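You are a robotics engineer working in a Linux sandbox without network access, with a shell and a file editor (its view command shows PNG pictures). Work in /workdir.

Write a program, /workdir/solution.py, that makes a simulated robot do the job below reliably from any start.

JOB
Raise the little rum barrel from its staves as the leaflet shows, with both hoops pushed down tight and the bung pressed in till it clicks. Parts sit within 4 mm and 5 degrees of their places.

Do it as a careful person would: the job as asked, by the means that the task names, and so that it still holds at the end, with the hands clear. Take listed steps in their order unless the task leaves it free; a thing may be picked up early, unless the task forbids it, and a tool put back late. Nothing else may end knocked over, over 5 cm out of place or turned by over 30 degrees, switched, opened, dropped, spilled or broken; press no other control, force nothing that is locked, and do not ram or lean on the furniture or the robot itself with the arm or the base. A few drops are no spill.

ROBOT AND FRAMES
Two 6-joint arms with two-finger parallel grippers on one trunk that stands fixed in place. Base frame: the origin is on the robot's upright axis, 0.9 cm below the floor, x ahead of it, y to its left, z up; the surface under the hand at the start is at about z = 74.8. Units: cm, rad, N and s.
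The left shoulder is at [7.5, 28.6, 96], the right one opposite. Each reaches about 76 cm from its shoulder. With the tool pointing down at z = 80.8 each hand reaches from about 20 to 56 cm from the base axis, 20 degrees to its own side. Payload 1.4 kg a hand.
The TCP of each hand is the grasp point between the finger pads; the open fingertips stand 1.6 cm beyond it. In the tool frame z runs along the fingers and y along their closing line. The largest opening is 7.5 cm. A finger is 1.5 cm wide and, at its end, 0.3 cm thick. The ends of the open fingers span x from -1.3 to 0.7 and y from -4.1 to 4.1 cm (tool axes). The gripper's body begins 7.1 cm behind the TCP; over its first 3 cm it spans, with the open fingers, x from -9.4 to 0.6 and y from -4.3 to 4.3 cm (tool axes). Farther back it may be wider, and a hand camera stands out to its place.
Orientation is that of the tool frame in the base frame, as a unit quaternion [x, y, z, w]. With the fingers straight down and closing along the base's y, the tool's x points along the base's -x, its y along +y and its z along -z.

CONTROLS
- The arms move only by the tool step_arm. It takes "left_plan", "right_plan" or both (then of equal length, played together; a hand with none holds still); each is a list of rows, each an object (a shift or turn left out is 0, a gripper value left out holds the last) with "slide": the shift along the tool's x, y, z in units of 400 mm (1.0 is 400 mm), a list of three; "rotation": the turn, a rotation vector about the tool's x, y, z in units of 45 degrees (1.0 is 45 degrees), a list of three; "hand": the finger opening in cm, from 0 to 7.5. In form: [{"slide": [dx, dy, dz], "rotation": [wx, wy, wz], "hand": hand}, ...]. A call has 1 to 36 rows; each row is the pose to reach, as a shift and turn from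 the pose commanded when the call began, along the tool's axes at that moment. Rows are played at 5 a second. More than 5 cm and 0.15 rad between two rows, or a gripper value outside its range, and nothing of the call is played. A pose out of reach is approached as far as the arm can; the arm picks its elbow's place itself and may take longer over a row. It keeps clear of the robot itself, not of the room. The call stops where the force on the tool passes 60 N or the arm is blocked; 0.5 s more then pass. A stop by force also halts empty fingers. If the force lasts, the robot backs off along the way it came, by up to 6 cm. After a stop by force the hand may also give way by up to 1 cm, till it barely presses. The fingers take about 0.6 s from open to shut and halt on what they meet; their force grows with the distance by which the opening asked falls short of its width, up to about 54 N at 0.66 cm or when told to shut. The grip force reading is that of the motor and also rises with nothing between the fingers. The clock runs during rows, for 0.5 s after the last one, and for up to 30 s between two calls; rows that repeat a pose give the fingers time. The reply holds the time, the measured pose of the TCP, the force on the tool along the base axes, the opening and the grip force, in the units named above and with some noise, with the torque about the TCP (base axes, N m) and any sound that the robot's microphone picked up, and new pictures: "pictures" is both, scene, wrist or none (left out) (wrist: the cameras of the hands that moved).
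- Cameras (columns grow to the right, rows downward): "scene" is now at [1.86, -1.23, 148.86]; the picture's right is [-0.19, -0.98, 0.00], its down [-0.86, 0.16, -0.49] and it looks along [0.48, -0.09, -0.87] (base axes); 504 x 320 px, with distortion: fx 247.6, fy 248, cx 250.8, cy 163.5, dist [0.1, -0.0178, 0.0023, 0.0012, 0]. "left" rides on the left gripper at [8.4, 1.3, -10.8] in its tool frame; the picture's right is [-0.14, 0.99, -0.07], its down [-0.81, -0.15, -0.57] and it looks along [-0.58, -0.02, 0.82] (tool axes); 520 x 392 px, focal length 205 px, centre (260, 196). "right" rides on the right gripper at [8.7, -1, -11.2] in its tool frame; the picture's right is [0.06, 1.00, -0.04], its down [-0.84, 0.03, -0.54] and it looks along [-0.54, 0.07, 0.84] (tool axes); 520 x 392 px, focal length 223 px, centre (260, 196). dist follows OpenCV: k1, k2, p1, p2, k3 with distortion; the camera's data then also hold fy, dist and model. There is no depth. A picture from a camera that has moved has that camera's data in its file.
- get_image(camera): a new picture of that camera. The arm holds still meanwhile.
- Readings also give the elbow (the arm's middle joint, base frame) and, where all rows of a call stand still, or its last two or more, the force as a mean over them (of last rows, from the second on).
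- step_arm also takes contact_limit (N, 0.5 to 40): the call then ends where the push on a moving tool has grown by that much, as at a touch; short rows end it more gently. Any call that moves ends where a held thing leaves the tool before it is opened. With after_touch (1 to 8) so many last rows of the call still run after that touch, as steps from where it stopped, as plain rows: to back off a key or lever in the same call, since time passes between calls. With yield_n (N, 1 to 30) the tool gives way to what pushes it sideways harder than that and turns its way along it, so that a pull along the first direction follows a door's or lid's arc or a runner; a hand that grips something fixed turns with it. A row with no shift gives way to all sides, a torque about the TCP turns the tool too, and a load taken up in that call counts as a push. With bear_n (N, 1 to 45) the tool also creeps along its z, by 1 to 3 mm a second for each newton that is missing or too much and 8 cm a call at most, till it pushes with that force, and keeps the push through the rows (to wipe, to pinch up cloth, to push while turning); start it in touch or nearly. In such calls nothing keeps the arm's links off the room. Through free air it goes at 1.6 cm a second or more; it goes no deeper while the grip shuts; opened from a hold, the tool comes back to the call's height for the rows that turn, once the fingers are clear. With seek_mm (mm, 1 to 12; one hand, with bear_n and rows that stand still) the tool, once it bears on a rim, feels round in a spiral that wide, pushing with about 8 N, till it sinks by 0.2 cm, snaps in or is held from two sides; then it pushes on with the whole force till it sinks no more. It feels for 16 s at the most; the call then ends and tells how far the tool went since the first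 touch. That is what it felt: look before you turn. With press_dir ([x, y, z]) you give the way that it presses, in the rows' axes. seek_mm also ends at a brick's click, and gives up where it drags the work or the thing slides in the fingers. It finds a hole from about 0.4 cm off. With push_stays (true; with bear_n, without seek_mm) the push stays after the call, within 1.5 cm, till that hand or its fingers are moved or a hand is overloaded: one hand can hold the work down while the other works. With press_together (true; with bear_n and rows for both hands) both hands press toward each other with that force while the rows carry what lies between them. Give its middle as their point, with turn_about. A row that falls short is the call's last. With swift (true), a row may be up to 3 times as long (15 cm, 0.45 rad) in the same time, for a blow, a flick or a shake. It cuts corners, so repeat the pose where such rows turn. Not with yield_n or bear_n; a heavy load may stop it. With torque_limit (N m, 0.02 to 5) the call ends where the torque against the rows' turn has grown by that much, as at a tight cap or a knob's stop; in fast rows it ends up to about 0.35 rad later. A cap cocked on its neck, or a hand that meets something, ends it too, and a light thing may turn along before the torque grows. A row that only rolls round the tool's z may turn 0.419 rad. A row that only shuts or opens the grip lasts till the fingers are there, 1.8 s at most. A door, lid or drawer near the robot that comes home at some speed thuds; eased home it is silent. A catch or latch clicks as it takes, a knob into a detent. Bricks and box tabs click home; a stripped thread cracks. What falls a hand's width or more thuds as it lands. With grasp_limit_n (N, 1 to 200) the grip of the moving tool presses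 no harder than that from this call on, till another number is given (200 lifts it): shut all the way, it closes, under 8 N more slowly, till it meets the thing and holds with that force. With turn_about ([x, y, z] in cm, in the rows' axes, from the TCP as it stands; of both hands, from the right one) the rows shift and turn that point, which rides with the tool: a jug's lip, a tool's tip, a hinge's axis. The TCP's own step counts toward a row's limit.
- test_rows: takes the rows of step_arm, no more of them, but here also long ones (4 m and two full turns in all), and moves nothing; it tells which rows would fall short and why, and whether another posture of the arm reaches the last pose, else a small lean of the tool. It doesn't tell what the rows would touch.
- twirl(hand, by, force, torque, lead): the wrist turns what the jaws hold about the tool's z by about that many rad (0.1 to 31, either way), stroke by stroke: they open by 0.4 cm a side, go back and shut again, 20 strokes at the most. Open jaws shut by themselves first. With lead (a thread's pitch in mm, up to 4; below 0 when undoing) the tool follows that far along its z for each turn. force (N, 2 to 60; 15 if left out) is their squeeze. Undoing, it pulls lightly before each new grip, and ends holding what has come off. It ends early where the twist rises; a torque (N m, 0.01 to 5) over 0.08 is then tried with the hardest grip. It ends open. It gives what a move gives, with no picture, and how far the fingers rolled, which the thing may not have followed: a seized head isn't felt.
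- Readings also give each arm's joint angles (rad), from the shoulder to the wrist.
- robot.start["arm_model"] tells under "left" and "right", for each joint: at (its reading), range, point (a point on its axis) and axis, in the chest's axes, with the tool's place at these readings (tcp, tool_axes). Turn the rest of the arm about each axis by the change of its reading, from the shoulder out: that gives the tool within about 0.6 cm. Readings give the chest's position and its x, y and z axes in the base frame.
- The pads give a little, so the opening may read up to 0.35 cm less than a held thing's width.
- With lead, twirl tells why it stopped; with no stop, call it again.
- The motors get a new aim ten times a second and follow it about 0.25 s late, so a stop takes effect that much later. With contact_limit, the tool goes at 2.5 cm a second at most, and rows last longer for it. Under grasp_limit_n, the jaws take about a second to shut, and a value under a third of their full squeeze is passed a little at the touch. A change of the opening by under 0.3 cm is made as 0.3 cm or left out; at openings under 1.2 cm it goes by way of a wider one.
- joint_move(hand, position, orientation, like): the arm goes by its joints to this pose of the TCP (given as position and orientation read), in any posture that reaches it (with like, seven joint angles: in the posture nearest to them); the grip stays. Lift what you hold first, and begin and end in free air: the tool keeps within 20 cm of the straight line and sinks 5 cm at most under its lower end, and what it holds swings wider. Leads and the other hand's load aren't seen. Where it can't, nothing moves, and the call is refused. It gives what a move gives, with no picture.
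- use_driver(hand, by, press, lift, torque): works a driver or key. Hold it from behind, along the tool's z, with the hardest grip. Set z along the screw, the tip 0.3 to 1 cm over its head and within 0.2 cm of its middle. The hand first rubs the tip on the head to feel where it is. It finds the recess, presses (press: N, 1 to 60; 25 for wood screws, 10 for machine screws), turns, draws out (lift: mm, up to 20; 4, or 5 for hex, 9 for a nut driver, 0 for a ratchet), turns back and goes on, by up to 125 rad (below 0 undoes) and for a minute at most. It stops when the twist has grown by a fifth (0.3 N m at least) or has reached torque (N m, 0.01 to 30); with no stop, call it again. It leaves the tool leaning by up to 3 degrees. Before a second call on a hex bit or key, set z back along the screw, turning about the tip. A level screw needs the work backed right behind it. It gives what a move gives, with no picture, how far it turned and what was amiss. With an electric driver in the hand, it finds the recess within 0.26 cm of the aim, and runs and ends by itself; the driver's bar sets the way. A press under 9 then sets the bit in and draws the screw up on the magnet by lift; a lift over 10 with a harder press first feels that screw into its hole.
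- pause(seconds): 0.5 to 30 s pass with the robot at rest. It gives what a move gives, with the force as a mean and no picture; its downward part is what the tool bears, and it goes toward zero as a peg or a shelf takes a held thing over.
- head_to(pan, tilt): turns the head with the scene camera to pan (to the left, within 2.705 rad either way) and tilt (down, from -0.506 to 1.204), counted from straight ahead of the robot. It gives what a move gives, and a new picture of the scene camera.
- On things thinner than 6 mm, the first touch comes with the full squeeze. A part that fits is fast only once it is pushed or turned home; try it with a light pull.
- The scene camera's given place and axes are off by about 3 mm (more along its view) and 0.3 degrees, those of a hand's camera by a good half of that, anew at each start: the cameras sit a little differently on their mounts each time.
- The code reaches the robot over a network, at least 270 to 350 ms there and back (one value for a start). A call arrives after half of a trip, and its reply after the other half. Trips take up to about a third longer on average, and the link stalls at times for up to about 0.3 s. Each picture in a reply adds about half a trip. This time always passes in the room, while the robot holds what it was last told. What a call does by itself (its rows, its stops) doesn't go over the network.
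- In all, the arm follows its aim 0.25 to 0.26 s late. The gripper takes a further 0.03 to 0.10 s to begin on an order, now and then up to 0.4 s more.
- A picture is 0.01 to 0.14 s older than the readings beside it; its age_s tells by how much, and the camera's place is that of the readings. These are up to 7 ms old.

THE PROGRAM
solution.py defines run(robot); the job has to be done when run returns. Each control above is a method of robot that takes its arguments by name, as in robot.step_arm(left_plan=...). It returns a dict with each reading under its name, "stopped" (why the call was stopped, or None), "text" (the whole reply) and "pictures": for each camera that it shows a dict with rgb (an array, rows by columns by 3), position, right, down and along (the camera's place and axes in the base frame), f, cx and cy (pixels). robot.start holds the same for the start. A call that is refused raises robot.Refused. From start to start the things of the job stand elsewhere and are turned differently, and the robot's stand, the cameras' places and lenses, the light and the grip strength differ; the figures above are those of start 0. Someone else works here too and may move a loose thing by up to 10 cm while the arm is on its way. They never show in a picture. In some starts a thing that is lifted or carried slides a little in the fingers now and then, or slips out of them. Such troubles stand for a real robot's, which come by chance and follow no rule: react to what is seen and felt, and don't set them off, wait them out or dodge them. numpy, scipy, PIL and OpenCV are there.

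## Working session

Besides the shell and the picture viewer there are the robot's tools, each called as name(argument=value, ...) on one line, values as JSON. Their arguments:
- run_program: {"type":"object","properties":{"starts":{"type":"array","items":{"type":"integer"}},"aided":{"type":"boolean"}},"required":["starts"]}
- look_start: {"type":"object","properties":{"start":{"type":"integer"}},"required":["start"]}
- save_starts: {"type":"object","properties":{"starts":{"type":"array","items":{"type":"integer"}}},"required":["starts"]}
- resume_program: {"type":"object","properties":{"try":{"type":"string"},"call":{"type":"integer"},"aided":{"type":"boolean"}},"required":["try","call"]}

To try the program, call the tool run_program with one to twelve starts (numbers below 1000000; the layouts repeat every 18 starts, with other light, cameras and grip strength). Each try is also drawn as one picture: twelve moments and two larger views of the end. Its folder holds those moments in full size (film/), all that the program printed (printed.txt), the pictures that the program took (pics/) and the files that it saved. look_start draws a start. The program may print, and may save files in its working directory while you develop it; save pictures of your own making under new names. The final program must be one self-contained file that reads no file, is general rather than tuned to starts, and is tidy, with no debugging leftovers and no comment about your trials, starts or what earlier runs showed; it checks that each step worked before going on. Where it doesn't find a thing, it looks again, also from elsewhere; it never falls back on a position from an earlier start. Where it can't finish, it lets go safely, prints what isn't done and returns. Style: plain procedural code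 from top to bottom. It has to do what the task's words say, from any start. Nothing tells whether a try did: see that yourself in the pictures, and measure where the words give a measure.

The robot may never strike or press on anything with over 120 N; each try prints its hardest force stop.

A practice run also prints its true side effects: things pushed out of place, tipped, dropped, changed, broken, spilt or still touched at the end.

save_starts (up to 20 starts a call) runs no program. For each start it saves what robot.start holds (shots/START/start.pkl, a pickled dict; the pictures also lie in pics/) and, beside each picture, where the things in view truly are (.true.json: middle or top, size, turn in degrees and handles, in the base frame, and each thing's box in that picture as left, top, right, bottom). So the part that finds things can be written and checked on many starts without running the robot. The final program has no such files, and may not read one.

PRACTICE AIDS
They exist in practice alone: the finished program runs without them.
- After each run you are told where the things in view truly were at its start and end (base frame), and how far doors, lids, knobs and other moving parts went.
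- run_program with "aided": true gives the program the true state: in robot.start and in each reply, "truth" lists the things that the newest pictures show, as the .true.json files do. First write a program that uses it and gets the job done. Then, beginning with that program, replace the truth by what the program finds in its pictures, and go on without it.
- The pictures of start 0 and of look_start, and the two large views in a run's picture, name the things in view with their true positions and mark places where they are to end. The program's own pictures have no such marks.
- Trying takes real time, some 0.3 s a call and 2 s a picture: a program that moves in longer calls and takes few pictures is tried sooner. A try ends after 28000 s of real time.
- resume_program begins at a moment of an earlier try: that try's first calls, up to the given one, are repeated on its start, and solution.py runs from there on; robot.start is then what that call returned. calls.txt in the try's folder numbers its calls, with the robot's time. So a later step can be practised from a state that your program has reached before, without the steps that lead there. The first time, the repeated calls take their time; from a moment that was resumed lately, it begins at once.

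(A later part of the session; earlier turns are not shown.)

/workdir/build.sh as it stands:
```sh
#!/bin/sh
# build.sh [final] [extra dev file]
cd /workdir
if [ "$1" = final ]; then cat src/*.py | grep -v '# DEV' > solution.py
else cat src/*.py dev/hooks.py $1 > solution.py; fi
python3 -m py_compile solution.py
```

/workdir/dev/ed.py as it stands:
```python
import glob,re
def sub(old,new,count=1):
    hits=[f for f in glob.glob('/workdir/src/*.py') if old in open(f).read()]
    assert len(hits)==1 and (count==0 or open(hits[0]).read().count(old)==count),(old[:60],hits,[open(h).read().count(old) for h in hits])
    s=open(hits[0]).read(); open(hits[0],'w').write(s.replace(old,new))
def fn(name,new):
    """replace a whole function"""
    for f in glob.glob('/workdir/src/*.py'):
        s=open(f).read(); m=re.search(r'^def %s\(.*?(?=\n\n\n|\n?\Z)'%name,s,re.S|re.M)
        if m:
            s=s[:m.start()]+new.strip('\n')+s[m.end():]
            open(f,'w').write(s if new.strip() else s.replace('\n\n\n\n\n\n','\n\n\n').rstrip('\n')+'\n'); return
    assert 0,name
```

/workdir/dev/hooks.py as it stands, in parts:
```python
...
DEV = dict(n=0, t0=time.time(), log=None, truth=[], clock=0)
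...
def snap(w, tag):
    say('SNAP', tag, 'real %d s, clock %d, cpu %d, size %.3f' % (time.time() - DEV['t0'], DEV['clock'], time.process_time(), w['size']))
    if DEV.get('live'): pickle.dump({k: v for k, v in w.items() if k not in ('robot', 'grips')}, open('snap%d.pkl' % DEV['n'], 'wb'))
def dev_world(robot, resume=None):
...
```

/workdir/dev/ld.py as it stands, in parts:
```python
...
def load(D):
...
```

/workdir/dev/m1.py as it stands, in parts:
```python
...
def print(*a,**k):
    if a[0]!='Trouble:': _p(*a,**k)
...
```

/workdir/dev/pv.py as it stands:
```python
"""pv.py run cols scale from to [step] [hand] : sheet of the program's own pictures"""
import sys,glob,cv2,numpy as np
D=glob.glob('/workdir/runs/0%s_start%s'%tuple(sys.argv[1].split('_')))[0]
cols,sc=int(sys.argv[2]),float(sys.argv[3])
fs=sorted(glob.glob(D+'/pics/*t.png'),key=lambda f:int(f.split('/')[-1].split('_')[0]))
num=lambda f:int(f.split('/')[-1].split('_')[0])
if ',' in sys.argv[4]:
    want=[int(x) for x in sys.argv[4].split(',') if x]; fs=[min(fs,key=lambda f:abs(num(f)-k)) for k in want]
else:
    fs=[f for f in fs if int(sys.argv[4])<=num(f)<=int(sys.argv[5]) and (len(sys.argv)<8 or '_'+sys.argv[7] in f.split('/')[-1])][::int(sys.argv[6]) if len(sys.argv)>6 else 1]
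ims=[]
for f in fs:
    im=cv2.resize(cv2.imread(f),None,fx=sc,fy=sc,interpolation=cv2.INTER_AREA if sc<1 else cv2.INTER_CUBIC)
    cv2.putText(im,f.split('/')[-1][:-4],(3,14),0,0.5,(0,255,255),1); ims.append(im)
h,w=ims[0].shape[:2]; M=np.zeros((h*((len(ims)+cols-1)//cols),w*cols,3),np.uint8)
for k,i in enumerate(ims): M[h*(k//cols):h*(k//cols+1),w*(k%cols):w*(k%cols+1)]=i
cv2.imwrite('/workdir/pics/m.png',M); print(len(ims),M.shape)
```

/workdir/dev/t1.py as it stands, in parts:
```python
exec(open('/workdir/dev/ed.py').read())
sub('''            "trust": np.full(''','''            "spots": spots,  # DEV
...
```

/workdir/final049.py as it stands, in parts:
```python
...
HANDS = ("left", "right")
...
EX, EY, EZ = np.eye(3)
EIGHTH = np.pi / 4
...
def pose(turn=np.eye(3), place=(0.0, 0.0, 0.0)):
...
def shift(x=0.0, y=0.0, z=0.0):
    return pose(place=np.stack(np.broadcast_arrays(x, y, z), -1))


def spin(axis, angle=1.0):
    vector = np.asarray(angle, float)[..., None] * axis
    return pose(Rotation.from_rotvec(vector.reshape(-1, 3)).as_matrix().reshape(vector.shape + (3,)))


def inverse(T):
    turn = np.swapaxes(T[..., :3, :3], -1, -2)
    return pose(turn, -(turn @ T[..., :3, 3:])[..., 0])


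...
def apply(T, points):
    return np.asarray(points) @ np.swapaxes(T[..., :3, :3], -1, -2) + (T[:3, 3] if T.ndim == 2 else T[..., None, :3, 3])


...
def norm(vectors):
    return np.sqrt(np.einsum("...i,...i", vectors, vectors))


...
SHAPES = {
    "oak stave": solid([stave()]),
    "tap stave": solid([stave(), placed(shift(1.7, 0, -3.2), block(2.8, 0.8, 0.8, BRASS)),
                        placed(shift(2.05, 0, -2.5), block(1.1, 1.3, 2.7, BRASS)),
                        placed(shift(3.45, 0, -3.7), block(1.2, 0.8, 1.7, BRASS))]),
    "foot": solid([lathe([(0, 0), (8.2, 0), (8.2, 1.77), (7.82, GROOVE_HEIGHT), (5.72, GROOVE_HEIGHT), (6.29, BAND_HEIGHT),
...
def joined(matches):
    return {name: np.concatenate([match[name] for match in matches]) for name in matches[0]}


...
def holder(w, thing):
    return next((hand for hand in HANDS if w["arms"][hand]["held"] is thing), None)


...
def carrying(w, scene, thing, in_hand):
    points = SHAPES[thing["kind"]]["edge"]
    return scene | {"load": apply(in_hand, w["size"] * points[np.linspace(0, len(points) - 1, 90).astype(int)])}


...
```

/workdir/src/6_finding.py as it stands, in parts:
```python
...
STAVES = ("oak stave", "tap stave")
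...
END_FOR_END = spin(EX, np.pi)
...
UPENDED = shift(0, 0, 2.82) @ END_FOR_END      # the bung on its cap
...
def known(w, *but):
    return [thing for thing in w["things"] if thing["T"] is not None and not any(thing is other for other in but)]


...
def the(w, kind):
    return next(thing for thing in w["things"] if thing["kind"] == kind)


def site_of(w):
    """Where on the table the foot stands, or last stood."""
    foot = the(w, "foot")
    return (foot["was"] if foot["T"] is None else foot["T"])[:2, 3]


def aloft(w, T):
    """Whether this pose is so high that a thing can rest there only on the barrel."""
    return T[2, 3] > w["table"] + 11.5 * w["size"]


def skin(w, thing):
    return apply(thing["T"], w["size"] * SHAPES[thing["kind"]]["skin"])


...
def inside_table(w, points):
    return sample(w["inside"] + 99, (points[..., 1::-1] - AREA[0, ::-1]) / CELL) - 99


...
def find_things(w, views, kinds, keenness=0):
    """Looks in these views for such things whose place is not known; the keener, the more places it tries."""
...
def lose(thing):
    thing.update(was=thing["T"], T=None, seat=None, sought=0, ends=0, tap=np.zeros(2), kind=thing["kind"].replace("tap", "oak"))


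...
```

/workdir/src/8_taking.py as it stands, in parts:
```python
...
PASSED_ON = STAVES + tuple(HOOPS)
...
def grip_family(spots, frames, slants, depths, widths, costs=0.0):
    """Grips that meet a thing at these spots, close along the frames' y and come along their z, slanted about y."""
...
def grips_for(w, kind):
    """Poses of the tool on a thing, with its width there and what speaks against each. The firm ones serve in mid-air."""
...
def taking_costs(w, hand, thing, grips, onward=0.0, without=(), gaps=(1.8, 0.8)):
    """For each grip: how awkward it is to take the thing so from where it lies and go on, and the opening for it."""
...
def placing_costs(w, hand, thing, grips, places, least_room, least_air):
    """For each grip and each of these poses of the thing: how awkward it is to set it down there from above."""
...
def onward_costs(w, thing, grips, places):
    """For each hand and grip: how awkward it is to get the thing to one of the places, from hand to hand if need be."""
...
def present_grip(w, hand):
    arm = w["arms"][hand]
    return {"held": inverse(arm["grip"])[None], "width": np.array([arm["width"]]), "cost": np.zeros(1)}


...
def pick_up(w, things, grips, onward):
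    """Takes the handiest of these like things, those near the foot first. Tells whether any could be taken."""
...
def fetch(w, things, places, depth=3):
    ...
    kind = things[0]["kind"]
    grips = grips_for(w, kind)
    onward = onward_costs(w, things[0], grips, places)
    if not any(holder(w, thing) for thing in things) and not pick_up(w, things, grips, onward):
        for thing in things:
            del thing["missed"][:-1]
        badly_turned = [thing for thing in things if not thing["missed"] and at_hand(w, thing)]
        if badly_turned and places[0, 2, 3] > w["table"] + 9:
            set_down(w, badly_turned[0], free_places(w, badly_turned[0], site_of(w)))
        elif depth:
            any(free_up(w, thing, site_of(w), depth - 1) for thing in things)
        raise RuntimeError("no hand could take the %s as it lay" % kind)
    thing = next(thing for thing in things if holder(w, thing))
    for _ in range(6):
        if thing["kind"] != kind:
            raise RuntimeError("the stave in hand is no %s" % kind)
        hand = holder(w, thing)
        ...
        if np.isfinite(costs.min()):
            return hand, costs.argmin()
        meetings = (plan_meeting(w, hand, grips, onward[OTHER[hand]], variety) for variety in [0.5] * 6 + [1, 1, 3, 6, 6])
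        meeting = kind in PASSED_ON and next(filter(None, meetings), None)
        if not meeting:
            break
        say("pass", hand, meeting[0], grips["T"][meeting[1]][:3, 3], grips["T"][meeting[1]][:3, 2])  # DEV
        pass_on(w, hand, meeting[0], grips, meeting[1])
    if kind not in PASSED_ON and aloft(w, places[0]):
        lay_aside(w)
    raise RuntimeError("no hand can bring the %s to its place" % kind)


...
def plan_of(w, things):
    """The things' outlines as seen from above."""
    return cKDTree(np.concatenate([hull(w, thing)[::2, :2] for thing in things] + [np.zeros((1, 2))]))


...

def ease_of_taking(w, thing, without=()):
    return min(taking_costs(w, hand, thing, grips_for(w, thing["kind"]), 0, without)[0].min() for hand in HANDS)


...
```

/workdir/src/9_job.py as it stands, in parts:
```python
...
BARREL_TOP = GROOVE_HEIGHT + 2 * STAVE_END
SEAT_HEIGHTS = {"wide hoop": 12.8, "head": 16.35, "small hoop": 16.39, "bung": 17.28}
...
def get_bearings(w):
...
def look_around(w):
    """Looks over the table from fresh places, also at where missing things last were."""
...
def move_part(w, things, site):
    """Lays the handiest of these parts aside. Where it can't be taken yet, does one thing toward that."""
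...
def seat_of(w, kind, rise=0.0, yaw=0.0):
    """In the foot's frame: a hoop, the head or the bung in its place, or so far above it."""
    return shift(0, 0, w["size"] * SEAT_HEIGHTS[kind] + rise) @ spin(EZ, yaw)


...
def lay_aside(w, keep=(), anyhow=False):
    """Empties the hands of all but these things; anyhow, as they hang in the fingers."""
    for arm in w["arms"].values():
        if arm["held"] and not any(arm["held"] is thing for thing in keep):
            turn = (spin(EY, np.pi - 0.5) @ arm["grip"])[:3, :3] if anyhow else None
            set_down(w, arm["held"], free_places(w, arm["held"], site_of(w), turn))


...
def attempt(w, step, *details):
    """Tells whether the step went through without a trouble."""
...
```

```bash
cd /workdir && python - <<'EOF'
exec(open('/workdir/dev/ed.py').read())
fn('free_places','''
def free_places(w, thing, site, turn=None, count=50):
    """Poses in which a thing can lie, or touch if turned so, on the bare table, clear of the others and of the barrel's site."""
    x, y, yaw, side = w["dice"].uniform([24, -48, 0, 0], [56, 48, 2 * np.pi, 1], (3000, 4)).T
    places = shift(x, y) @ spin(EZ, yaw)
    if turn is not None:
        places = places @ pose(turn)
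    elif thing["kind"] in STAVES:
        places = places @ spin(EY, np.where((side > 0.5) | (thing["kind"] == "tap stave"), -np.pi / 2, np.pi / 2))
    points = apply(places, carrying(w, {}, thing, pose())["load"])
    places[:, 2, 3] += w["table"] - (w["size"] * SHAPES[thing["kind"]]["quads"] @ places[:, 2, :3].T).min((0, 1))
    air = np.minimum(plan_of(w, known(w, thing)).query(points[..., :2], distance_upper_bound=9)[0], inside_table(w, points) - 2)
    air = np.minimum(air, norm(points[..., :2] - site) - 11).min(1)
    return places[np.argsort(0.02 * norm(places[:, :2, 3] - [35, 0]) - air.clip(max=3.5))[:min((air > 0.8).sum(), count)]]
''')
sub('''def ease_of_taking(w, thing, without=()):''','''def lay_bung_over(w, hand, onward):
    """Lays the held bung on its side, at a place from where it can be taken anew and brought on."""
    thing, grips, grip = the(w, "bung"), grips_for(w, "bung"), w["arms"][hand]["grip"]
    lying = free_places(w, thing, site_of(w), spin(EY, np.pi / 2)[:3, :3], 600)
    places = lying @ shift(0, 0, 2.5) @ spin(EY, 0.25) @ shift(0, 0, -2.5) @ spin(EZ, -np.arctan2(grip[2, 1], grip[2, 0]))
    costs = placing_costs(w, hand, thing, present_grip(w, hand), places, 0.08, -0.2)[0]
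    later = w | {"arms": {side: arm | {"held": None} for side, arm in w["arms"].items()}}
    chosen = np.argsort(costs)[:40]
    anew = [min(30, *(taking_costs(later, side, thing | {"T": T}, grips, onward[side], [thing])[0].min() for side in HANDS))
            for T in lying[chosen]]
    say("lay over", np.sort(costs[chosen] + anew)[:5])  # DEV
    set_down(w, thing, places[chosen[np.argsort(costs[chosen] + anew)[:1]]])


def ease_of_taking(w, thing, without=()):''')
sub('''    if kind not in PASSED_ON and aloft(w, places[0]):
        lay_aside(w)
''','''    if kind == "bung" and places[0, 2, 2] > 0.9:
        lay_bung_over(w, hand, onward)
''')
EOF
cat > dev/t6.py <<'EOF'
exec(open('/workdir/dev/pr.py').read())
w,V=pickle.load(open('/tmp/b49_126.pkl','rb')); b=the(w,'bung'); find_things(w,V,['bung'])
say=lambda *a:0
g=grips_for(w,'bung'); seats=the(w,'foot')['T']@seat_of(w,"bung",1.0,np.arange(0,6.2,0.26))
on=onward_costs(w,b,g,seats)
starts=[b['T']]+[shift(x,y,w['table'])@UPENDED for x,y in ((25,-20),(22,30),(40,40),(55,35),(60,-12),(28,5),(45,-50),(62,25))]
def set_down(w,t,P): global p; p=P[0]
for T in starts:
    b['T']=T; t=time.time(); out=[]
    for k in range(4):
        o=[]
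        for h in HANDS:
            c,op=taking_costs(w,h,b,g,on[h]); o.append((c.min(),h,c.argmin()))
        c,h,n=min(o)
        if np.isinf(c): out.append('not at hand'); break
        if c<20: out.append('SEAT %.1f %s z %.2f'%(c,h,g['T'][n][2,2])); break
        a=w['arms'][h]; a.update(held=b,grip=inverse(g['T'][n]),width=g['width'][n])
        lay_bung_over(w,h,on); pc=placing_costs(w,h,b,present_grip(w,h),p[None],.05,-.35)[0]; a['held']=None
        if np.isinf(pc.min()): out.append('no place'); break
        out.append('%.1f %s z %.2f>%.2f at %s up %.1f;'%(pc.min(),h[0],(b['T']@g['T'][n])[2,2],(p@g['T'][n])[2,2],p[:2,3].round(),p[2,2]))
        b['T']=shift(*p[:3,3])@spin(EZ,np.arctan2(p[1,2],p[0,2]))@spin(EY,np.pi/2)@spin(EZ,1.); b['T'][2,3]+=w['table']-skin(w,b)[:,2].min()
    print(T[:2,3],*out,'%d s'%(time.time()-t),flush=True)
EOF
timeout 550 python dev/t6.py
```

```text
[ 20.05 -42.89] 0.2 r z -0.81>-0.76 at [32. 12.] up -0.2; SEAT 3.3 left z -0.62 3 s
[ 25. -20.] 0.2 r z -0.81>-0.76 at [34. 16.] up -0.2; SEAT 3.3 left z -0.62 3 s
[22. 30.] 0.2 l z -0.81>-0.76 at [49. 32.] up -0.2; SEAT 7.7 left z -0.43 2 s
[40. 40.] 0.2 l z -0.79>-0.79 at [37. 29.] up -0.2; SEAT 3.3 left z -0.62 3 s
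[55. 35.] 0.2 l z -0.79>-0.79 at [35. 26.] up -0.2; SEAT 3.3 left z -0.62 3 s
[ 60. -12.] 0.3 r z -0.79>-0.79 at [ 28. -23.] up -0.2; SEAT 4.2 right z -0.45 3 s
[28.  5.] 0.2 l z -0.79>-0.79 at [39. 32.] up -0.2; SEAT 3.3 left z -0.62 3 s
[ 45. -50.] 0.2 r z -0.79>-0.79 at [ 28. -20.] up -0.2; SEAT 4.0 right z -0.45 3 s
[62. 25.] 0.2 l z -0.79>-0.79 at [39. 31.] up -0.2; SEAT 3.3 left z -0.62 3 s
```

```bash
cd /workdir && for f in runs/04[3478]_start*/log.txt; do s=$(echo $f | sed 's/.*start\([0-9]*\).*/\1/'); echo "$((s%18)) $s $(grep -m1 'SNAP step stave 1' $f | cut -d' ' -f1)"; done | sort -n | tr '\n' ';'
cat > dev/r4.py <<'EOF'
def run(robot):
    global BARREL_TOP
    w = dev_world(robot); DEV['bench'] = True
    try:
        get_bearings(w)
        head, foot, b = the(w, 'head'), the(w, 'foot'), the(w, 'bung')
        def loop(kind, step, *a, n=4):
            for troubles in range(n):
                snap(w, step.__name__)
                if attempt(w, recover, kind, troubles) and attempt(w, step, *a): return True
        loop('foot', place_foot)
        def head_on(w):
            places = foot['T'] @ shift(0, 0, 3.33 * w['size']) @ spin(EZ, np.arange(8) * EIGHTH)
            set_down(w, head, places)
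        loop('head', head_on)
        grips = grips_for(w, 'bung')
        def upended(w): 
            P = free_places(w, b, site_of(w), END_FOR_END[:3, :3], 25)
            return (P[:, None] @ shift(0, 0, 2.6) @ spin(EZ, np.arange(8) * EIGHTH) @ spin(EY, 0.25) @ spin(EZ, -np.arange(8) * EIGHTH) @ shift(0, 0, -2.82)).reshape(-1, 4, 4)
        def to_side(w):
            slanted = np.where((abs(grips['T'][:, 2, 2] + 0.8) < 0.07) & (abs(grips['T'][:, 2, 1]) < 0.01), 0, np.inf)
            if not holder(w, b) and not pick_up(w, [b], grips, dict.fromkeys(HANDS, slanted)): 
                move_part(w, [b], site_of(w)); raise RuntimeError('no take')
            lay_bung_over(w, holder(w, b), dict.fromkeys(HANDS, np.where(grips['T'][:, 2, 2] > 0, 0, np.inf)))
        def upend(w):
            keep = w['grips']['bung']
            g = w['grips']['bung'] = grip_family(np.tile(1.75 * w['size'] * EZ, (24, 1)), spin(EZ, np.arange(24) * np.pi / 24), [-1.0, 0.85, 0.95], [0.65], w['size'] * 2.52)
            try: set_down(w, b, upended(w))
            finally: w['grips']['bung'] = keep
        w['grips']['bung'] = grips = joined([{k: v for k, v in grips.items() if k != 'firm'}, grip_family(np.tile(1.75 * w['size'] * EZ, (24, 1)), spin(EZ, np.arange(24) * np.pi / 24), [-1.0, 0.85, 0.95], [0.65], w['size'] * 2.52)])
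        loop('bung', to_side, n=3) and loop('bung', upend, n=2)
        del w['grips']['bung']
        if b['T'] is not None and not holder(w, b): lose(b)
        look_around(w); say('BUNG', b['T'])
        SEAT_HEIGHTS['head'] = 3.33; SEAT_HEIGHTS['bung'] = 3.33 + 0.93; BARREL_TOP = 5.3; head['seat'] = 'head'
        loop('bung', fit_bung, n=5)
        snap(w, 'end')
    except Exception:
        say(traceback.format_exc())
EOF
./build.sh dev/r4.py
```

```text
0 72 296;1 109 244;2 110 139;2 74 138;2 92 ;3 111 88;4 112 112;4 76 ;4 76 271;4 94 ;5 113 96;6 114 155;6 78 249;7 115 103;7 79 197;8 116 120;8 80 494;8 98 ;9 99 ;10 82 ;11 119 99;11 83 ;11 83 209;12 102 ;12 120 103;12 84 101;13 85 89;14 122 145;14 86 ;14 86 137;15 123 92;17 71 ;17 89 138;
```

run_program(starts=[111,113,119,85,123,115], aided=true)

```text
start 111: the program ran to its end; ended at 847 s after 349 calls; force stops 0; side effects: none; picture: runs/052_start111/film.png
truly, at the start (base frame, cm): barrel foot middle [45.2, 3.3, 76.9], turned 6.0 degrees; tap stave middle [31.6, 22.2, 82.9], turned -88.0 degrees; oak stave middle [22.5, 21.7, 75.6], turned 93.0 degrees; oak stave middle [57.3, 33.4, 75.6], turned -56.0 degrees; oak stave middle [60.1, 18.7, 75.5], turned 9.0 degrees; oak stave middle [25.6, -3.0, 75.5], turned 39.0 degrees; oak stave middle [25.1, -13.2, 75.6], turned -149.0 degrees; oak stave middle [56.3, 6.0, 75.5], turned 177.0 degrees; oak stave middle [59.7, -7.6, 75.6], turned 162.0 degrees; wide hoop middle [50.0, -34.1, 75.3], turned 28.0 degrees; small hoop middle [36.1, 41.3, 75.1], turned -139.0 degrees; barrel head middle [25.2, 11.4, 75.6], turned -67.0 degrees; barrel bung middle [46.7, -20.2, 75.8], turned -70.0 degrees; bung block middle [33.5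, -29.3, 75.5], turned -59.0 degrees; stave block middle [43.2, -12.5, 75.9], turned -89.0 degrees; stave block middle [42.3, 22.5, 75.9], turned -88.0 degrees
truly, at the end (base frame, cm): barrel foot middle [39.3, 2.3, 76.9], turned 25.0 degrees; tap stave middle [31.6, 22.2, 82.9], turned -88.0 degrees; oak stave middle [22.5, 21.7, 75.6], turned 93.0 degrees; oak stave middle [57.3, 33.4, 75.6], turned -56.0 degrees; oak stave middle [60.1, 18.7, 75.5], turned 9.0 degrees; oak stave middle [25.6, -3.0, 75.5], turned 39.0 degrees; oak stave middle [25.1, -13.2, 75.6], turned -149.0 degrees; oak stave middle [56.3, 6.0, 75.5], turned 177.0 degrees; oak stave middle [59.7, -7.6, 75.6], turned 162.0 degrees; wide hoop middle [50.0, -34.1, 75.3], turned 28.0 degrees; small hoop middle [36.1, 41.3, 75.1], turned -139.0 degrees; barrel head middle [41.9, -22.2, 75.6], turned 7.0 degrees; barrel bung middle [42.0, -22.3, 77.3], turned -74.0 degrees; bung block middle [33.5, -29.3, 75.5], turned -59.0 degrees; stave block middle [42.3, 22.5, 75.9], turned -88.0 degrees; stave block middle [43.2, -12.5, 75.9], turned -89.0 degrees
Trouble: no hand can bring the bung to its place
Trouble: no hand can bring the bung to its place
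Trouble: no hand can bring the bung to its place
Trouble: the bung did not find its hole
Trouble: the bung is not where it was thought to be
Trouble: the bung is not where it was thought to be
Trouble: the bung is not where it was thought to be
Trouble: matmul: Input operand 1 does not have enough dimensions (has 0, gufunc core with signature (n?,k),(k,m?)->(n?,m?) requires 1)

start 113: the program ran to its end; ended at 1216 s after 470 calls; force stops 0; side effects: cask stave on the floor; cask bung is still touched; picture: runs/052_start113/film.png
truly, at the start (base frame, cm): barrel foot middle [44.3, -6.2, 76.8], turned -107.0 degrees; tap stave middle [36.4, 25.4, 75.5], turned -115.0 degrees; oak stave middle [56.5, 21.7, 75.4], turned -138.0 degrees; oak stave middle [67.1, 22.1, 75.4], turned 97.0 degrees; oak stave middle [71.3, 13.9, 75.4], turned 81.0 degrees; oak stave middle [22.2, -12.4, 75.5], turned -5.0 degrees; oak stave middle [54.0, -17.8, 75.6], turned -116.0 degrees; oak stave middle [57.1, -6.6, 75.4], turned 176.0 degrees; oak stave middle [54.1, -28.0, 75.4], turned 12.0 degrees; wide hoop middle [49.1, -52.0, 75.1], turned 34.0 degrees; small hoop middle [45.7, 35.0, 74.9], turned 108.0 degrees; barrel head middle [24.6, -2.6, 75.4], turned -52.0 degrees; barrel bung middle [22.8, -28.8, 75.7], turned -93.0 degrees; stave block middle [40.8, -26.9, 78.1], turned -142.0 degrees; bung block middle [20.6, -36.5, 75.3], turned -93.0 degrees; stave block middle [40.4, 9.0, 75.8], turned -93.0 degrees
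truly, at the end (base frame, cm): barrel foot middle [44.3, -6.2, 76.8], turned -107.0 degrees; tap stave middle [36.4, 25.4, 75.5], turned -115.0 degrees; oak stave middle [56.5, 21.7, 75.4], turned -138.0 degrees; oak stave middle [67.1, 22.1, 75.4], turned 97.0 degrees; oak stave middle [71.3, 13.9, 75.4], turned 81.0 degrees; oak stave middle [51.5, -25.0, 75.4], turned -109.0 degrees; oak stave middle [57.1, -6.6, 75.4], turned 176.0 degrees; wide hoop middle [49.1, -52.0, 75.1], turned 34.0 degrees; small hoop middle [45.7, 35.0, 74.9], turned 108.0 degrees; barrel head middle [44.2, -6.2, 79.1], turned -107.0 degrees; barrel bung middle [44.2, -5.9, 84.7], turned 170.0 degrees; stave block middle [40.4, 9.0, 75.8], turned -93.0 degrees; stave block middle [40.8, -26.9, 78.1], turned -142.0 degrees; leaflet middle [71.2, -13.2, 86.7], turned -91.0 degrees; bung block middle [20.6, -36.5, 75.3], turned -93.0 degrees
Trouble: the right hand missed its grip on the oak stave
Trouble: no hand can bring the bung to its place
Trouble: no hand can bring the bung to its place
Trouble: no hand can bring the bung to its place
Trouble: out of the right arm's reach
Trouble: out of the right arm's reach
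Trouble: out of the right arm's reach
Trouble: out of the right arm's reach
Trouble: matmul: Input operand 1 does not have enough dimensions (has 0, gufunc core with signature (n?,k),(k,m?)->(n?,m?) requires 1)

start 119: the program ran to its end; ended at 497 s after 268 calls; force stops 0; side effects: none; picture: runs/052_start119/film.png
truly, at the start (base frame, cm): barrel foot middle [46.7, -7.2, 76.8], turned -100.0 degrees; tap stave middle [35.2, 11.8, 82.8], turned -85.0 degrees; oak stave middle [31.8, 18.7, 75.5], turned 95.0 degrees; oak stave middle [61.8, 16.0, 75.5], turned -172.0 degrees; oak stave middle [59.4, 3.9, 75.5], turned 109.0 degrees; oak stave middle [53.8, -34.4, 75.5], turned 117.0 degrees; oak stave middle [46.0, -32.5, 75.5], turned 114.0 degrees; oak stave middle [29.3, -25.2, 75.5], turned -102.0 degrees; oak stave middle [64.1, -9.8, 75.5], turned 2.0 degrees; wide hoop middle [67.7, -43.7, 75.2], turned -174.0 degrees; small hoop middle [47.6, 31.1, 75.0], turned -108.0 degrees; barrel head middle [32.4, -5.0, 75.5], turned 74.0 degrees; barrel bung middle [28.8, -38.7, 75.7], turned 152.0 degrees; bung block middle [36.9, -41.0, 75.4], turned -86.0 degrees; stave block middle [48.4, -20.7, 75.8], turned -87.0 degrees; stave block middle [45.8, 12.7, 75.8], turned -85.0 degrees
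truly, at the end (base frame, cm): barrel foot middle [38.7, -2.5, 76.8], turned -65.0 degrees; tap stave middle [35.2, 11.8, 82.8], turned -85.0 degrees; oak stave middle [31.8, 18.7, 75.5], turned 95.0 degrees; oak stave middle [61.8, 16.0, 75.5], turned -172.0 degrees; oak stave middle [59.4, 3.9, 75.5], turned 109.0 degrees; oak stave middle [53.8, -34.4, 75.5], turned 117.0 degrees; oak stave middle [46.0, -32.5, 75.5], turned 114.0 degrees; oak stave middle [29.3, -25.2, 75.5], turned -102.0 degrees; oak stave middle [64.1, -9.8, 75.5], turned 2.0 degrees; wide hoop middle [67.7, -43.7, 75.2], turned -174.0 degrees; small hoop middle [47.6, 31.1, 75.0], turned -108.0 degrees; barrel head middle [38.6, -2.7, 79.0], turned -111.0 degrees; barrel bung middle [38.6, -2.7, 80.2], turned -122.0 degrees; stave block middle [45.8, 12.7, 75.8], turned -85.0 degrees; stave block middle [48.4, -20.7, 75.8], turned -87.0 degrees; bung block middle [36.9, -41.0, 75.4], turned -86.0 degrees
Trouble: no hand can bring the bung to its place
Trouble: no hand can bring the bung to its place
Trouble: no hand can bring the bung to its place

start 85: the program ran to its end; ended at 724 s after 337 calls; force stops 0; side effects: none; picture: runs/052_start85/film.png
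truly, at the start (base frame, cm): barrel foot middle [57.2, -15.6, 75.5], turned -168.0 degrees; tap stave middle [55.1, 14.3, 74.2], turned 103.0 degrees; oak stave middle [38.2, 13.9, 74.1], turned -140.0 degrees; oak stave middle [64.1, 5.5, 74.1], turned 170.0 degrees; oak stave middle [42.7, 22.0, 74.1], turned 52.0 degrees; oak stave middle [33.5, -51.5, 74.3], turned 51.0 degrees; oak stave middle [24.8, -41.6, 74.1], turned -11.0 degrees; oak stave middle [48.3, -34.9, 81.4], turned -96.0 degrees; oak stave middle [62.7, -37.5, 74.1], turned 178.0 degrees; wide hoop middle [56.6, 28.0, 73.8], turned 105.0 degrees; small hoop middle [49.0, -50.7, 73.7], turned -10.0 degrees; barrel head middle [34.4, -15.8, 74.1], turned 25.0 degrees; barrel bung middle [33.6, -26.3, 74.4], turned 6.0 degrees; stave block middle [46.3, -34.7, 74.5], turned -95.0 degrees; bung block middle [31.3, -43.0, 74.0], turned 94.0 degrees; stave block middle [48.7, -0.4, 74.5], turned -66.0 degrees
truly, at the end (base frame, cm): barrel foot middle [53.8, -19.6, 75.5], turned -116.0 degrees; tap stave middle [55.1, 14.3, 74.2], turned 103.0 degrees; oak stave middle [38.2, 13.9, 74.1], turned -140.0 degrees; oak stave middle [64.1, 5.5, 74.1], turned 170.0 degrees; oak stave middle [42.7, 22.0, 74.1], turned 52.0 degrees; oak stave middle [33.5, -51.5, 74.3], turned 51.0 degrees; oak stave middle [24.8, -41.6, 74.1], turned -11.0 degrees; oak stave middle [48.3, -34.9, 81.4], turned -96.0 degrees; oak stave middle [62.7, -37.5, 74.1], turned 178.0 degrees; wide hoop middle [56.6, 28.0, 73.8], turned 105.0 degrees; barrel head middle [53.9, -19.6, 77.6], turned 18.0 degrees; barrel bung middle [53.9, -19.6, 78.8], turned 124.0 degrees; stave block middle [48.7, -0.4, 74.5], turned -66.0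 degrees; stave block middle [46.3, -34.7, 74.5], turned -95.0 degrees; leaflet middle [81.2, -6.3, 86.6], turned -95.0 degrees
Trouble: the head is not where it was thought to be
Trouble: no hand can bring the bung to its place
Trouble: no hand can bring the bung to its place
Trouble: no hand can bring the bung to its place

start 123: the program ran to its end; ended at 419 s after 215 calls; force stops 0; side effects: none; picture: runs/052_start123/film.png
truly, at the start (base frame, cm): barrel foot middle [41.9, -1.6, 77.1], turned -103.0 degrees; tap stave middle [27.7, 27.0, 75.7], turned 147.0 degrees; oak stave middle [58.6, 0.5, 75.7], turned 178.0 degrees; oak stave middle [24.4, 10.5, 75.7], turned 77.0 degrees; oak stave middle [52.4, 25.6, 75.7], turned 76.0 degrees; oak stave middle [48.5, -28.3, 75.7], turned -59.0 degrees; oak stave middle [28.6, -41.9, 75.7], turned 41.0 degrees; oak stave middle [28.8, -12.8, 75.7], turned -95.0 degrees; oak stave middle [60.7, -29.0, 75.7], turned -156.0 degrees; wide hoop middle [47.8, -40.2, 75.4], turned -76.0 degrees; small hoop middle [42.5, 43.4, 75.3], turned 172.0 degrees; barrel head middle [27.3, -2.0, 75.7], turned -84.0 degrees; barrel bung middle [21.9, -15.7, 75.9], turned -92.0 degrees; bung block middle [35.4, -35.9, 75.6], turned -67.0 degrees; stave block middle [41.5, 20.3, 76.1], turned -111.0 degrees; stave block middle [45.1, -19.2, 76.1], turned -45.0 degrees
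truly, at the end (base frame, cm): barrel foot middle [41.9, -1.6, 77.1], turned -103.0 degrees; tap stave middle [27.7, 27.0, 75.7], turned 147.0 degrees; oak stave middle [58.6, 0.5, 75.7], turned 178.0 degrees; oak stave middle [24.4, 10.5, 75.7], turned 77.0 degrees; oak stave middle [52.4, 25.6, 75.7], turned 76.0 degrees; oak stave middle [48.5, -28.3, 75.7], turned -59.0 degrees; oak stave middle [28.6, -41.9, 75.7], turned 41.0 degrees; oak stave middle [28.8, -12.8, 75.7], turned -95.0 degrees; oak stave middle [60.7, -29.0, 75.7], turned -156.0 degrees; wide hoop middle [47.8, -40.2, 75.4], turned -76.0 degrees; small hoop middle [42.5, 43.4, 75.3], turned 172.0 degrees; barrel head middle [42.2, -1.8, 79.2], turned -150.0 degrees; barrel bung middle [42.2, -1.8, 80.4], turned 117.0 degrees; stave block middle [45.1, -19.2, 76.1], turned -45.0 degrees; stave block middle [41.5, 20.3, 76.1], turned -111.0 degrees; bung block middle [35.4, -35.9, 75.6], turned -67.0 degrees
Trouble: no hand can bring the bung to its place
Trouble: no hand can bring the bung to its place
Trouble: no hand can bring the bung to its place

start 115: the program ran to its end; ended at 542 s after 269 calls; force stops 0; side effects: none; picture: runs/052_start115/film.png
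truly, at the start (base frame, cm): barrel foot middle [50.9, -13.5, 77.0], turned -105.0 degrees; tap stave middle [39.7, 11.5, 77.3], turned -63.0 degrees; oak stave middle [68.0, 7.6, 75.8], turned 29.0 degrees; oak stave middle [31.8, -0.8, 75.7], turned -99.0 degrees; oak stave middle [62.1, 14.1, 75.7], turned 115.0 degrees; oak stave middle [65.7, -23.1, 75.7], turned 3.0 degrees; oak stave middle [35.5, -26.4, 75.7], turned 133.0 degrees; oak stave middle [63.3, -39.0, 75.7], turned 112.0 degrees; oak stave middle [26.4, -36.2, 75.7], turned 68.0 degrees; wide hoop middle [44.7, 23.5, 75.4], turned -154.0 degrees; small hoop middle [52.8, -52.1, 75.3], turned 111.0 degrees; barrel head middle [33.6, -11.2, 75.7], turned 124.0 degrees; barrel bung middle [36.8, -40.0, 76.0], turned 110.0 degrees; stave block middle [48.1, -33.5, 76.1], turned -94.0 degrees; stave block middle [50.3, 1.3, 76.1], turned -94.0 degrees; bung block middle [31.0, -45.2, 75.6], turned -60.0 degrees
truly, at the end (base frame, cm): barrel foot middle [43.7, -12.0, 77.0], turned -71.0 degrees; tap stave middle [39.7, 11.5, 77.3], turned -63.0 degrees; oak stave middle [68.0, 7.6, 75.8], turned 29.0 degrees; oak stave middle [31.8, -0.8, 75.7], turned -99.0 degrees; oak stave middle [62.1, 14.1, 75.7], turned 115.0 degrees; oak stave middle [65.7, -23.1, 75.7], turned 3.0 degrees; oak stave middle [35.5, -26.4, 75.7], turned 133.0 degrees; oak stave middle [63.3, -39.0, 75.7], turned 112.0 degrees; oak stave middle [26.4, -36.2, 75.7], turned 68.0 degrees; wide hoop middle [44.7, 23.5, 75.4], turned -154.0 degrees; barrel head middle [43.8, -12.1, 79.1], turned -72.0 degrees; barrel bung middle [43.8, -12.1, 80.3], turned 138.0 degrees; stave block middle [50.3, 1.3, 76.1], turned -94.0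 degrees; stave block middle [48.1, -33.5, 76.1], turned -94.0 degrees; leaflet middle [81.0, -18.2, 87.7], turned -94.0 degrees
Trouble: no hand can bring the bung to its place
Trouble: no hand can bring the bung to its place
Trouble: no hand can bring the bung to its place
```

```bash
cd /workdir; for s in 111 113 119 85 123 115; do echo "== $s"; grep -E "SNAP [a-z_]* real|TROUBLE|take |lay over|set down|BUNG|CAUGHT|shove" runs/052_start$s/log.txt | grep -v "SNAP held\|SNAP over" | sed 's/real .*//' | cut -c1-170; done
```

```text
== 111
38 SNAP place_foot 
62 SNAP head_on 
62 take head [25.28 11.25 74.83] left costs [7.  7.5] grip [-0.14  0.14  2.64] [ 0.  0. -1.] 5.08
76 set down head [39.36  2.12 78.25]
90 SNAP to_side 
90 take bung [ 46.71 -20.41  74.82] right costs [inf 5.9] grip [-0.25 -0.61  2.9 ] [ 0.2   0.48 -0.85] 4.57
115 lay over [inf inf inf inf inf]
115 TROUBLE no hand can bring the bung to its place 5 ['attempt', 'to_side', 'lay_bung_over', 'set_down', 'fetch']
115 SNAP to_side 
120 lay over [inf inf inf inf inf]
120 TROUBLE no hand can bring the bung to its place 5 ['attempt', 'to_side', 'lay_bung_over', 'set_down', 'fetch']
120 SNAP to_side 
143 lay over [inf inf inf inf inf]
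143 TROUBLE no hand can bring the bung to its place 5 ['attempt', 'to_side', 'lay_bung_over', 'set_down', 'fetch']
166 BUNG [[ -0.05   0.99   0.1   32.93]
166 SNAP fit_bung 
194 TROUBLE the bung did not find its hole 3 ['attempt', 'fit_bung', 'insert_bung']
194 SNAP fit_bung 
208 TROUBLE the bung is not where it was thought to be 6 ['attempt', 'fit_bung', 'insert_bung', 'bring', 'confirm', 'give_up_on']
208 SNAP fit_bung 
244 TROUBLE the bung is not where it was thought to be 6 ['attempt', 'fit_bung', 'insert_bung', 'bring', 'confirm', 'give_up_on']
244 SNAP fit_bung 
249 set down bung [ 42.23 -22.53  74.84]
263 TROUBLE the bung is not where it was thought to be 6 ['attempt', 'recover', 'lay_aside', 'set_down', 'confirm', 'give_up_on']
263 SNAP fit_bung 
349 TROUBLE matmul: Input operand 1 does not have enough dimensions (has 0, gufunc core with signature (n?,k),(k,m?)->(n?,m?) requires 1) 3 ['attempt', 'fit_bung', 'off_s
349 SNAP end 
== 113
38 SNAP place_foot 
38 take oak stave [ 53.82 -28.1   75.2 ] right costs [inf 7.5] grip [-1.3   0.   -5.01] [1. 0. 0.] 7.06
48 set down oak stave [ 31.74 -46.89  75.11]
60 take oak stave [ 53.59 -17.87  75.3 ] right costs [inf  6.] grip [-1.16  0.    4.38] [1. 0. 0.] 7.06
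72 set down oak stave [ 51.13 -25.1   75.11]
84 SNAP head_on 
84 take oak stave [ 21.8  -12.5   75.29] right costs [ inf 18.6] grip [-2.96  2.08 -2.66] [ 0.62 -0.73 -0.3 ] 6.00
95 TROUBLE the right hand missed its grip on the oak stave 12 ['attempt', 'head_on', 'set_down', 'fetch', '<genexpr>', 'free_up', 'set_down', 'fetch', 'pick_up', 'take', 
95 SNAP head_on 
159 take head [24.37 -2.77 74.67] right costs [8.  7.8] grip [ 0.12 -0.43  2.63] [-0.07  0.27 -0.96] 5.24
171 set down head [44.   -6.4  78.26]
183 SNAP to_side 
247 take bung [ 22.56 -28.92  74.67] right costs [inf 6.8] grip [ 0.23 -0.23  3.21] [-0.37  0.37 -0.85] 4.70
275 lay over [inf inf inf inf inf]
275 TROUBLE no hand can bring the bung to its place 5 ['attempt', 'to_side', 'lay_bung_over', 'set_down', 'fetch']
275 SNAP to_side 
280 lay over [inf inf inf inf inf]
280 TROUBLE no hand can bring the bung to its place 5 ['attempt', 'to_side', 'lay_bung_over', 'set_down', 'fetch']
280 SNAP to_side 
312 lay over [inf inf inf inf inf]
312 TROUBLE no hand can bring the bung to its place 5 ['attempt', 'to_side', 'lay_bung_over', 'set_down', 'fetch']
335 BUNG [[  0.65  -0.07  -0.75  34.82]
335 SNAP fit_bung 
341 TROUBLE out of the right arm's reach 5 ['attempt', 'fit_bung', 'insert_bung', 'steer', 'glide']
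341 SNAP fit_bung 
351 TROUBLE out of the right arm's reach 5 ['attempt', 'fit_bung', 'insert_bung', 'steer', 'glide']
351 SNAP fit_bung 
384 TROUBLE out of the right arm's reach 5 ['attempt', 'fit_bung', 'insert_bung', 'steer', 'glide']
384 SNAP fit_bung 
388 set down bung [25.71 -5.36 74.51]
402 take bung [25.61 -5.17 74.76] right costs [7.4 7.1] grip [ 0.22 -0.39  3.16] [-0.14  0.24 -0.96] 4.71
435 TROUBLE out of the right arm's reach 5 ['attempt', 'fit_bung', 'insert_bung', 'steer', 'glide']
435 SNAP fit_bung 
470 TROUBLE matmul: Input operand 1 does not have enough dimensions (has 0, gufunc core with signature (n?,k),(k,m?)->(n?,m?) requires 1) 3 ['attempt', 'fit_bung', 'inser
470 SNAP end 
== 119
38 SNAP place_foot 
38 take head [32.16 -4.91 74.25] left costs [6.6 inf] grip [-0.14 -0.14  2.64] [ 0. -0. -1.] 5.07
49 set down head [34.18 40.39 74.22]
84 SNAP head_on 
84 take head [34.24 40.37 74.27] left costs [7.8 inf] grip [ 0.42 -0.17  2.55] [-0.26  0.11 -0.96] 5.07
96 set down head [38.43 -2.41 77.64]
108 SNAP to_side 
108 take bung [ 28.73 -38.62  74.24] right costs [inf 6.6] grip [0.09 0.66 2.89] [-0.07 -0.52 -0.85] 4.56
134 lay over [inf inf inf inf inf]
134 TROUBLE no hand can bring the bung to its place 5 ['attempt', 'to_side', 'lay_bung_over', 'set_down', 'fetch']
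134 SNAP to_side 
136 lay over [inf inf inf inf inf]
136 TROUBLE no hand can bring the bung to its place 5 ['attempt', 'to_side', 'lay_bung_over', 'set_down', 'fetch']
136 SNAP to_side 
159 lay over [inf inf inf inf inf]
159 TROUBLE no hand can bring the bung to its place 5 ['attempt', 'to_side', 'lay_bung_over', 'set_down', 'fetch']
182 BUNG [[  0.31  -0.94   0.11  32.98]
182 SNAP fit_bung 
268 SNAP end 
== 85
38 SNAP place_foot 
38 take head [ 34.24 -15.81  73.19] right costs [8.  7.7] grip [-0.2   0.    2.61] [ 0. -0. -1.] 5.02
50 set down head [32.45 -2.27 73.2 ]
81 SNAP head_on 
81 take head [32.23 -2.3  73.17] right costs [7.9 7.1] grip [ 0.17 -0.42  2.52] [-0.11  0.26 -0.96] 5.02
91 set down head [ 44.91 -16.01  76.53]
103      . r [ 45.32 -16.16  80.68] op 4.25 F [ 0 -1  0] e [ -1 -44 -22  28  21   1] right hand out of reach, approached as far as the arm can: row 1 (row 1: the arm can'
108 TROUBLE the head is not where it was thought to be 5 ['attempt', 'head_on', 'set_down', 'confirm', 'give_up_on']
108 SNAP head_on 
174 take head [ 42.93 -15.23  73.88] right costs [inf  6.] grip [-0.17  0.42  2.52] [ 0.11 -0.26 -0.96] 5.02
184 set down head [ 53.63 -19.7   76.47]
198 SNAP to_side 
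198 take bung [ 33.4  -26.34  73.13] right costs [6.8 6.5] grip [-0.17  0.64  2.86] [ 0.14 -0.5  -0.85] 4.52
226 lay over [inf inf inf inf inf]
226 TROUBLE no hand can bring the bung to its place 5 ['attempt', 'to_side', 'lay_bung_over', 'set_down', 'fetch']
226 SNAP to_side 
231 lay over [inf inf inf inf inf]
231 TROUBLE no hand can bring the bung to its place 5 ['attempt', 'to_side', 'lay_bung_over', 'set_down', 'fetch']
231 SNAP to_side 
254 lay over [inf inf inf inf inf]
254 TROUBLE no hand can bring the bung to its place 5 ['attempt', 'to_side', 'lay_bung_over', 'set_down', 'fetch']
277 BUNG [[  0.66  -0.75   0.1   32.95]
277 SNAP fit_bung 
337 SNAP end 
== 123
38 SNAP place_foot 
38 SNAP head_on 
38 take head [27.19 -2.03 74.43] right costs [6.9 6.7] grip [ 0.17 -0.42  2.54] [-0.11  0.26 -0.96] 5.07
48 set down head [41.9  -1.59 77.78]
60 SNAP to_side 
60 take bung [ 21.93 -15.85  74.38] right costs [7.6 7. ] grip [0.09 0.32 3.09] [-0.14 -0.5  -0.85] 4.56
83 lay over [inf inf inf inf inf]
83 TROUBLE no hand can bring the bung to its place 5 ['attempt', 'to_side', 'lay_bung_over', 'set_down', 'fetch']
83 SNAP to_side 
88 lay over [inf inf inf inf inf]
88 TROUBLE no hand can bring the bung to its place 5 ['attempt', 'to_side', 'lay_bung_over', 'set_down', 'fetch']
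88 SNAP to_side 
111 lay over [inf inf inf inf inf]
111 TROUBLE no hand can bring the bung to its place 5 ['attempt', 'to_side', 'lay_bung_over', 'set_down', 'fetch']
134 BUNG [[ -0.32   0.55  -0.77  35.22]
134 SNAP fit_bung 
215 SNAP end 
== 115
38 SNAP place_foot 
38 take head [ 33.37 -11.36  74.68] right costs [7.3 7.2] grip [ 0.14 -0.14  2.57] [ 0.  0. -1.] 4.94
50 set down head [ 44.52 -43.96  74.67]
83 SNAP head_on 
83 take head [ 44.55 -44.07  74.68] right costs [inf 7.7] grip [0.17 0.42 2.48] [-0.11 -0.26 -0.96] 4.94
100 set down head [ 43.48 -12.18  77.99]
116 SNAP to_side 
116 take bung [ 36.6  -40.19  74.66] right costs [inf 6.4] grip [-0.4  -0.53  2.8 ] [ 0.32  0.41 -0.85] 4.45
144 lay over [inf inf inf inf inf]
144 TROUBLE no hand can bring the bung to its place 5 ['attempt', 'to_side', 'lay_bung_over', 'set_down', 'fetch']
144 SNAP to_side 
149 lay over [inf inf inf inf inf]
149 TROUBLE no hand can bring the bung to its place 5 ['attempt', 'to_side', 'lay_bung_over', 'set_down', 'fetch']
149 SNAP to_side 
172 lay over [inf inf inf inf inf]
172 TROUBLE no hand can bring the bung to its place 5 ['attempt', 'to_side', 'lay_bung_over', 'set_down', 'fetch']
195 BUNG [[  0.2    0.97   0.1   33.  ]
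195 SNAP fit_bung 
269 SNAP end 
```

```bash
cd /workdir && awk '$1>=84 && $1<=160' runs/052_start113/log.txt | grep -v "  \. " | cut -c1-190 | head -30; awk '$1>=84 && $1<=96' runs/052_start113/log.txt | grep  "  \. " | cut -c1-150; grep "take oak stave \[ 2[12]" runs/048_start113/log.txt; python dev/pv.py 52_113 3 0.8 86 125 1 >/dev/null; ls runs/052_start113/pics | grep png | sed 's/_.*//' | sort -un | awk '$1>80 && $1<125' | tr '\n' ' '; python dev/pv.py 52_113 3 0.8 86 101
```

```text
84 site [43.97 -6.39] []
84 SNAP head_on real 210 s, clock 155, cpu 35, size 1.044
84 placing [1.22 1.13]
84 placing [0.52 0.59]
84 take oak stave [ 21.8  -12.5   75.29] right costs [ inf 18.6] grip [-2.96  2.08 -2.66] [ 0.62 -0.73 -0.3 ] 6.00
87     look r oak  92/78 head 85/37
89     look r oak  94/75 head 78/33
89   steer right miss 0.21 [0.21 0.04 0.01] [-0.03  0.08  0.3 ] [ 0.01  0.01 -0.  ]
91     look r foot 61/23 oak  93/68 head 73/30
91   steer right miss 0.13 [0.08 0.05 0.09] [0.03 0.19 0.24] [ 0.01  0.01 -0.  ]
95 TROUBLE the right hand missed its grip on the oak stave 12 ['attempt', 'head_on', 'set_down', 'fetch', '<genexpr>', 'free_up', 'set_down', 'fetch', 'pick_up', 'take', 'close_on', 'give_up
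95 SNAP head_on real 233 s, clock 180, cpu 39, size 1.044
159   study o 16 -17.0/-20.3 t 44 2.2/-12.3 o 19 -19.4/-22.1 o 10 -20.6/-17.4 o 6 -18.9/-20.4 o 12 -22.9/-19.7 o 34 -18.6/-19.1
159     look lllllllllrrrrrrrrrr tap  87/472 smal 76/764 stav 94/676 foot 86/2805 oak  90/594
159 stock foot:86 leaf:0 stav:94 stav:88 head:95 oak :89 tap :87 oak :LOST oak :89 oak :86 oak :84 oak :90 oak :93 bung:93 wide:73 smal:76 bung:94
159 placing [1.22 1.13]
159 take head [24.37 -2.77 74.67] right costs [8.  7.8] grip [ 0.12 -0.43  2.63] [-0.07  0.27 -0.96] 5.24
85      . r [ 27.75 -12.38  81.37] op 6.18 F [-5 -2  2] e [ 0 -6  4 -7  3  8]
88      . r [ 25.57 -11.29  79.56] op 6.18 F [ 1 -1  1] e [-1 -1  4  2  4  1]
90      . r [ 24.13 -10.32  78.33] op 6.18 F [1 0 2] e [1 1 3 1 1 0]
92      . r [23.12 -9.81 78.33] op 6.18 F [ 5  0 -3] e [ 1 -2  7 -3  2  4]
93      . r [23.09 -9.76 78.3 ] op 0.00 F [ 0  0 -1] e [ 3 -1  7 -5  1  4] heard: thud, thud
94      . r [23.08 -9.74 78.3 ] op 6.18 F [ 1  0 -1] e [ 3 -2  7 -6  1  7] heard: thud, thud
95      . r [ 26.58 -11.68  81.34] op 6.18 F [-2  0  1] e [ 2 -3 -1  0  1 -3]
96      . r [ 32.66 -42.87 106.4 ] op 6.18 F [-1  2 -4] e [ 2 -4  3 -2  4 -1]
886 take oak stave [ 21.07 -20.15  75.14] right costs [ inf 11.7] grip [-1.45 -0.   -5.37] [0.96 0.   0.3 ] 7.06
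940 take oak stave [ 21.02 -20.41  75.11] right costs [ inf 17.5] grip [-1.45 -0.   -5.37] [0.96 0.   0.3 ] 7.06
1041 take oak stave [ 21.02 -20.46  75.11] right costs [ inf 17.7] grip [-1.45 -0.   -5.37] [0.96 0.   0.3 ] 7.06
1167 take oak stave [ 21.5  -12.58  75.12] right costs [ inf 11.7] grip [-1.3   0.   -5.01] [1. 0. 0.] 7.06
081 084 087 091 093 095 099 106 108 110 121 5 (628, 1248, 3)
```

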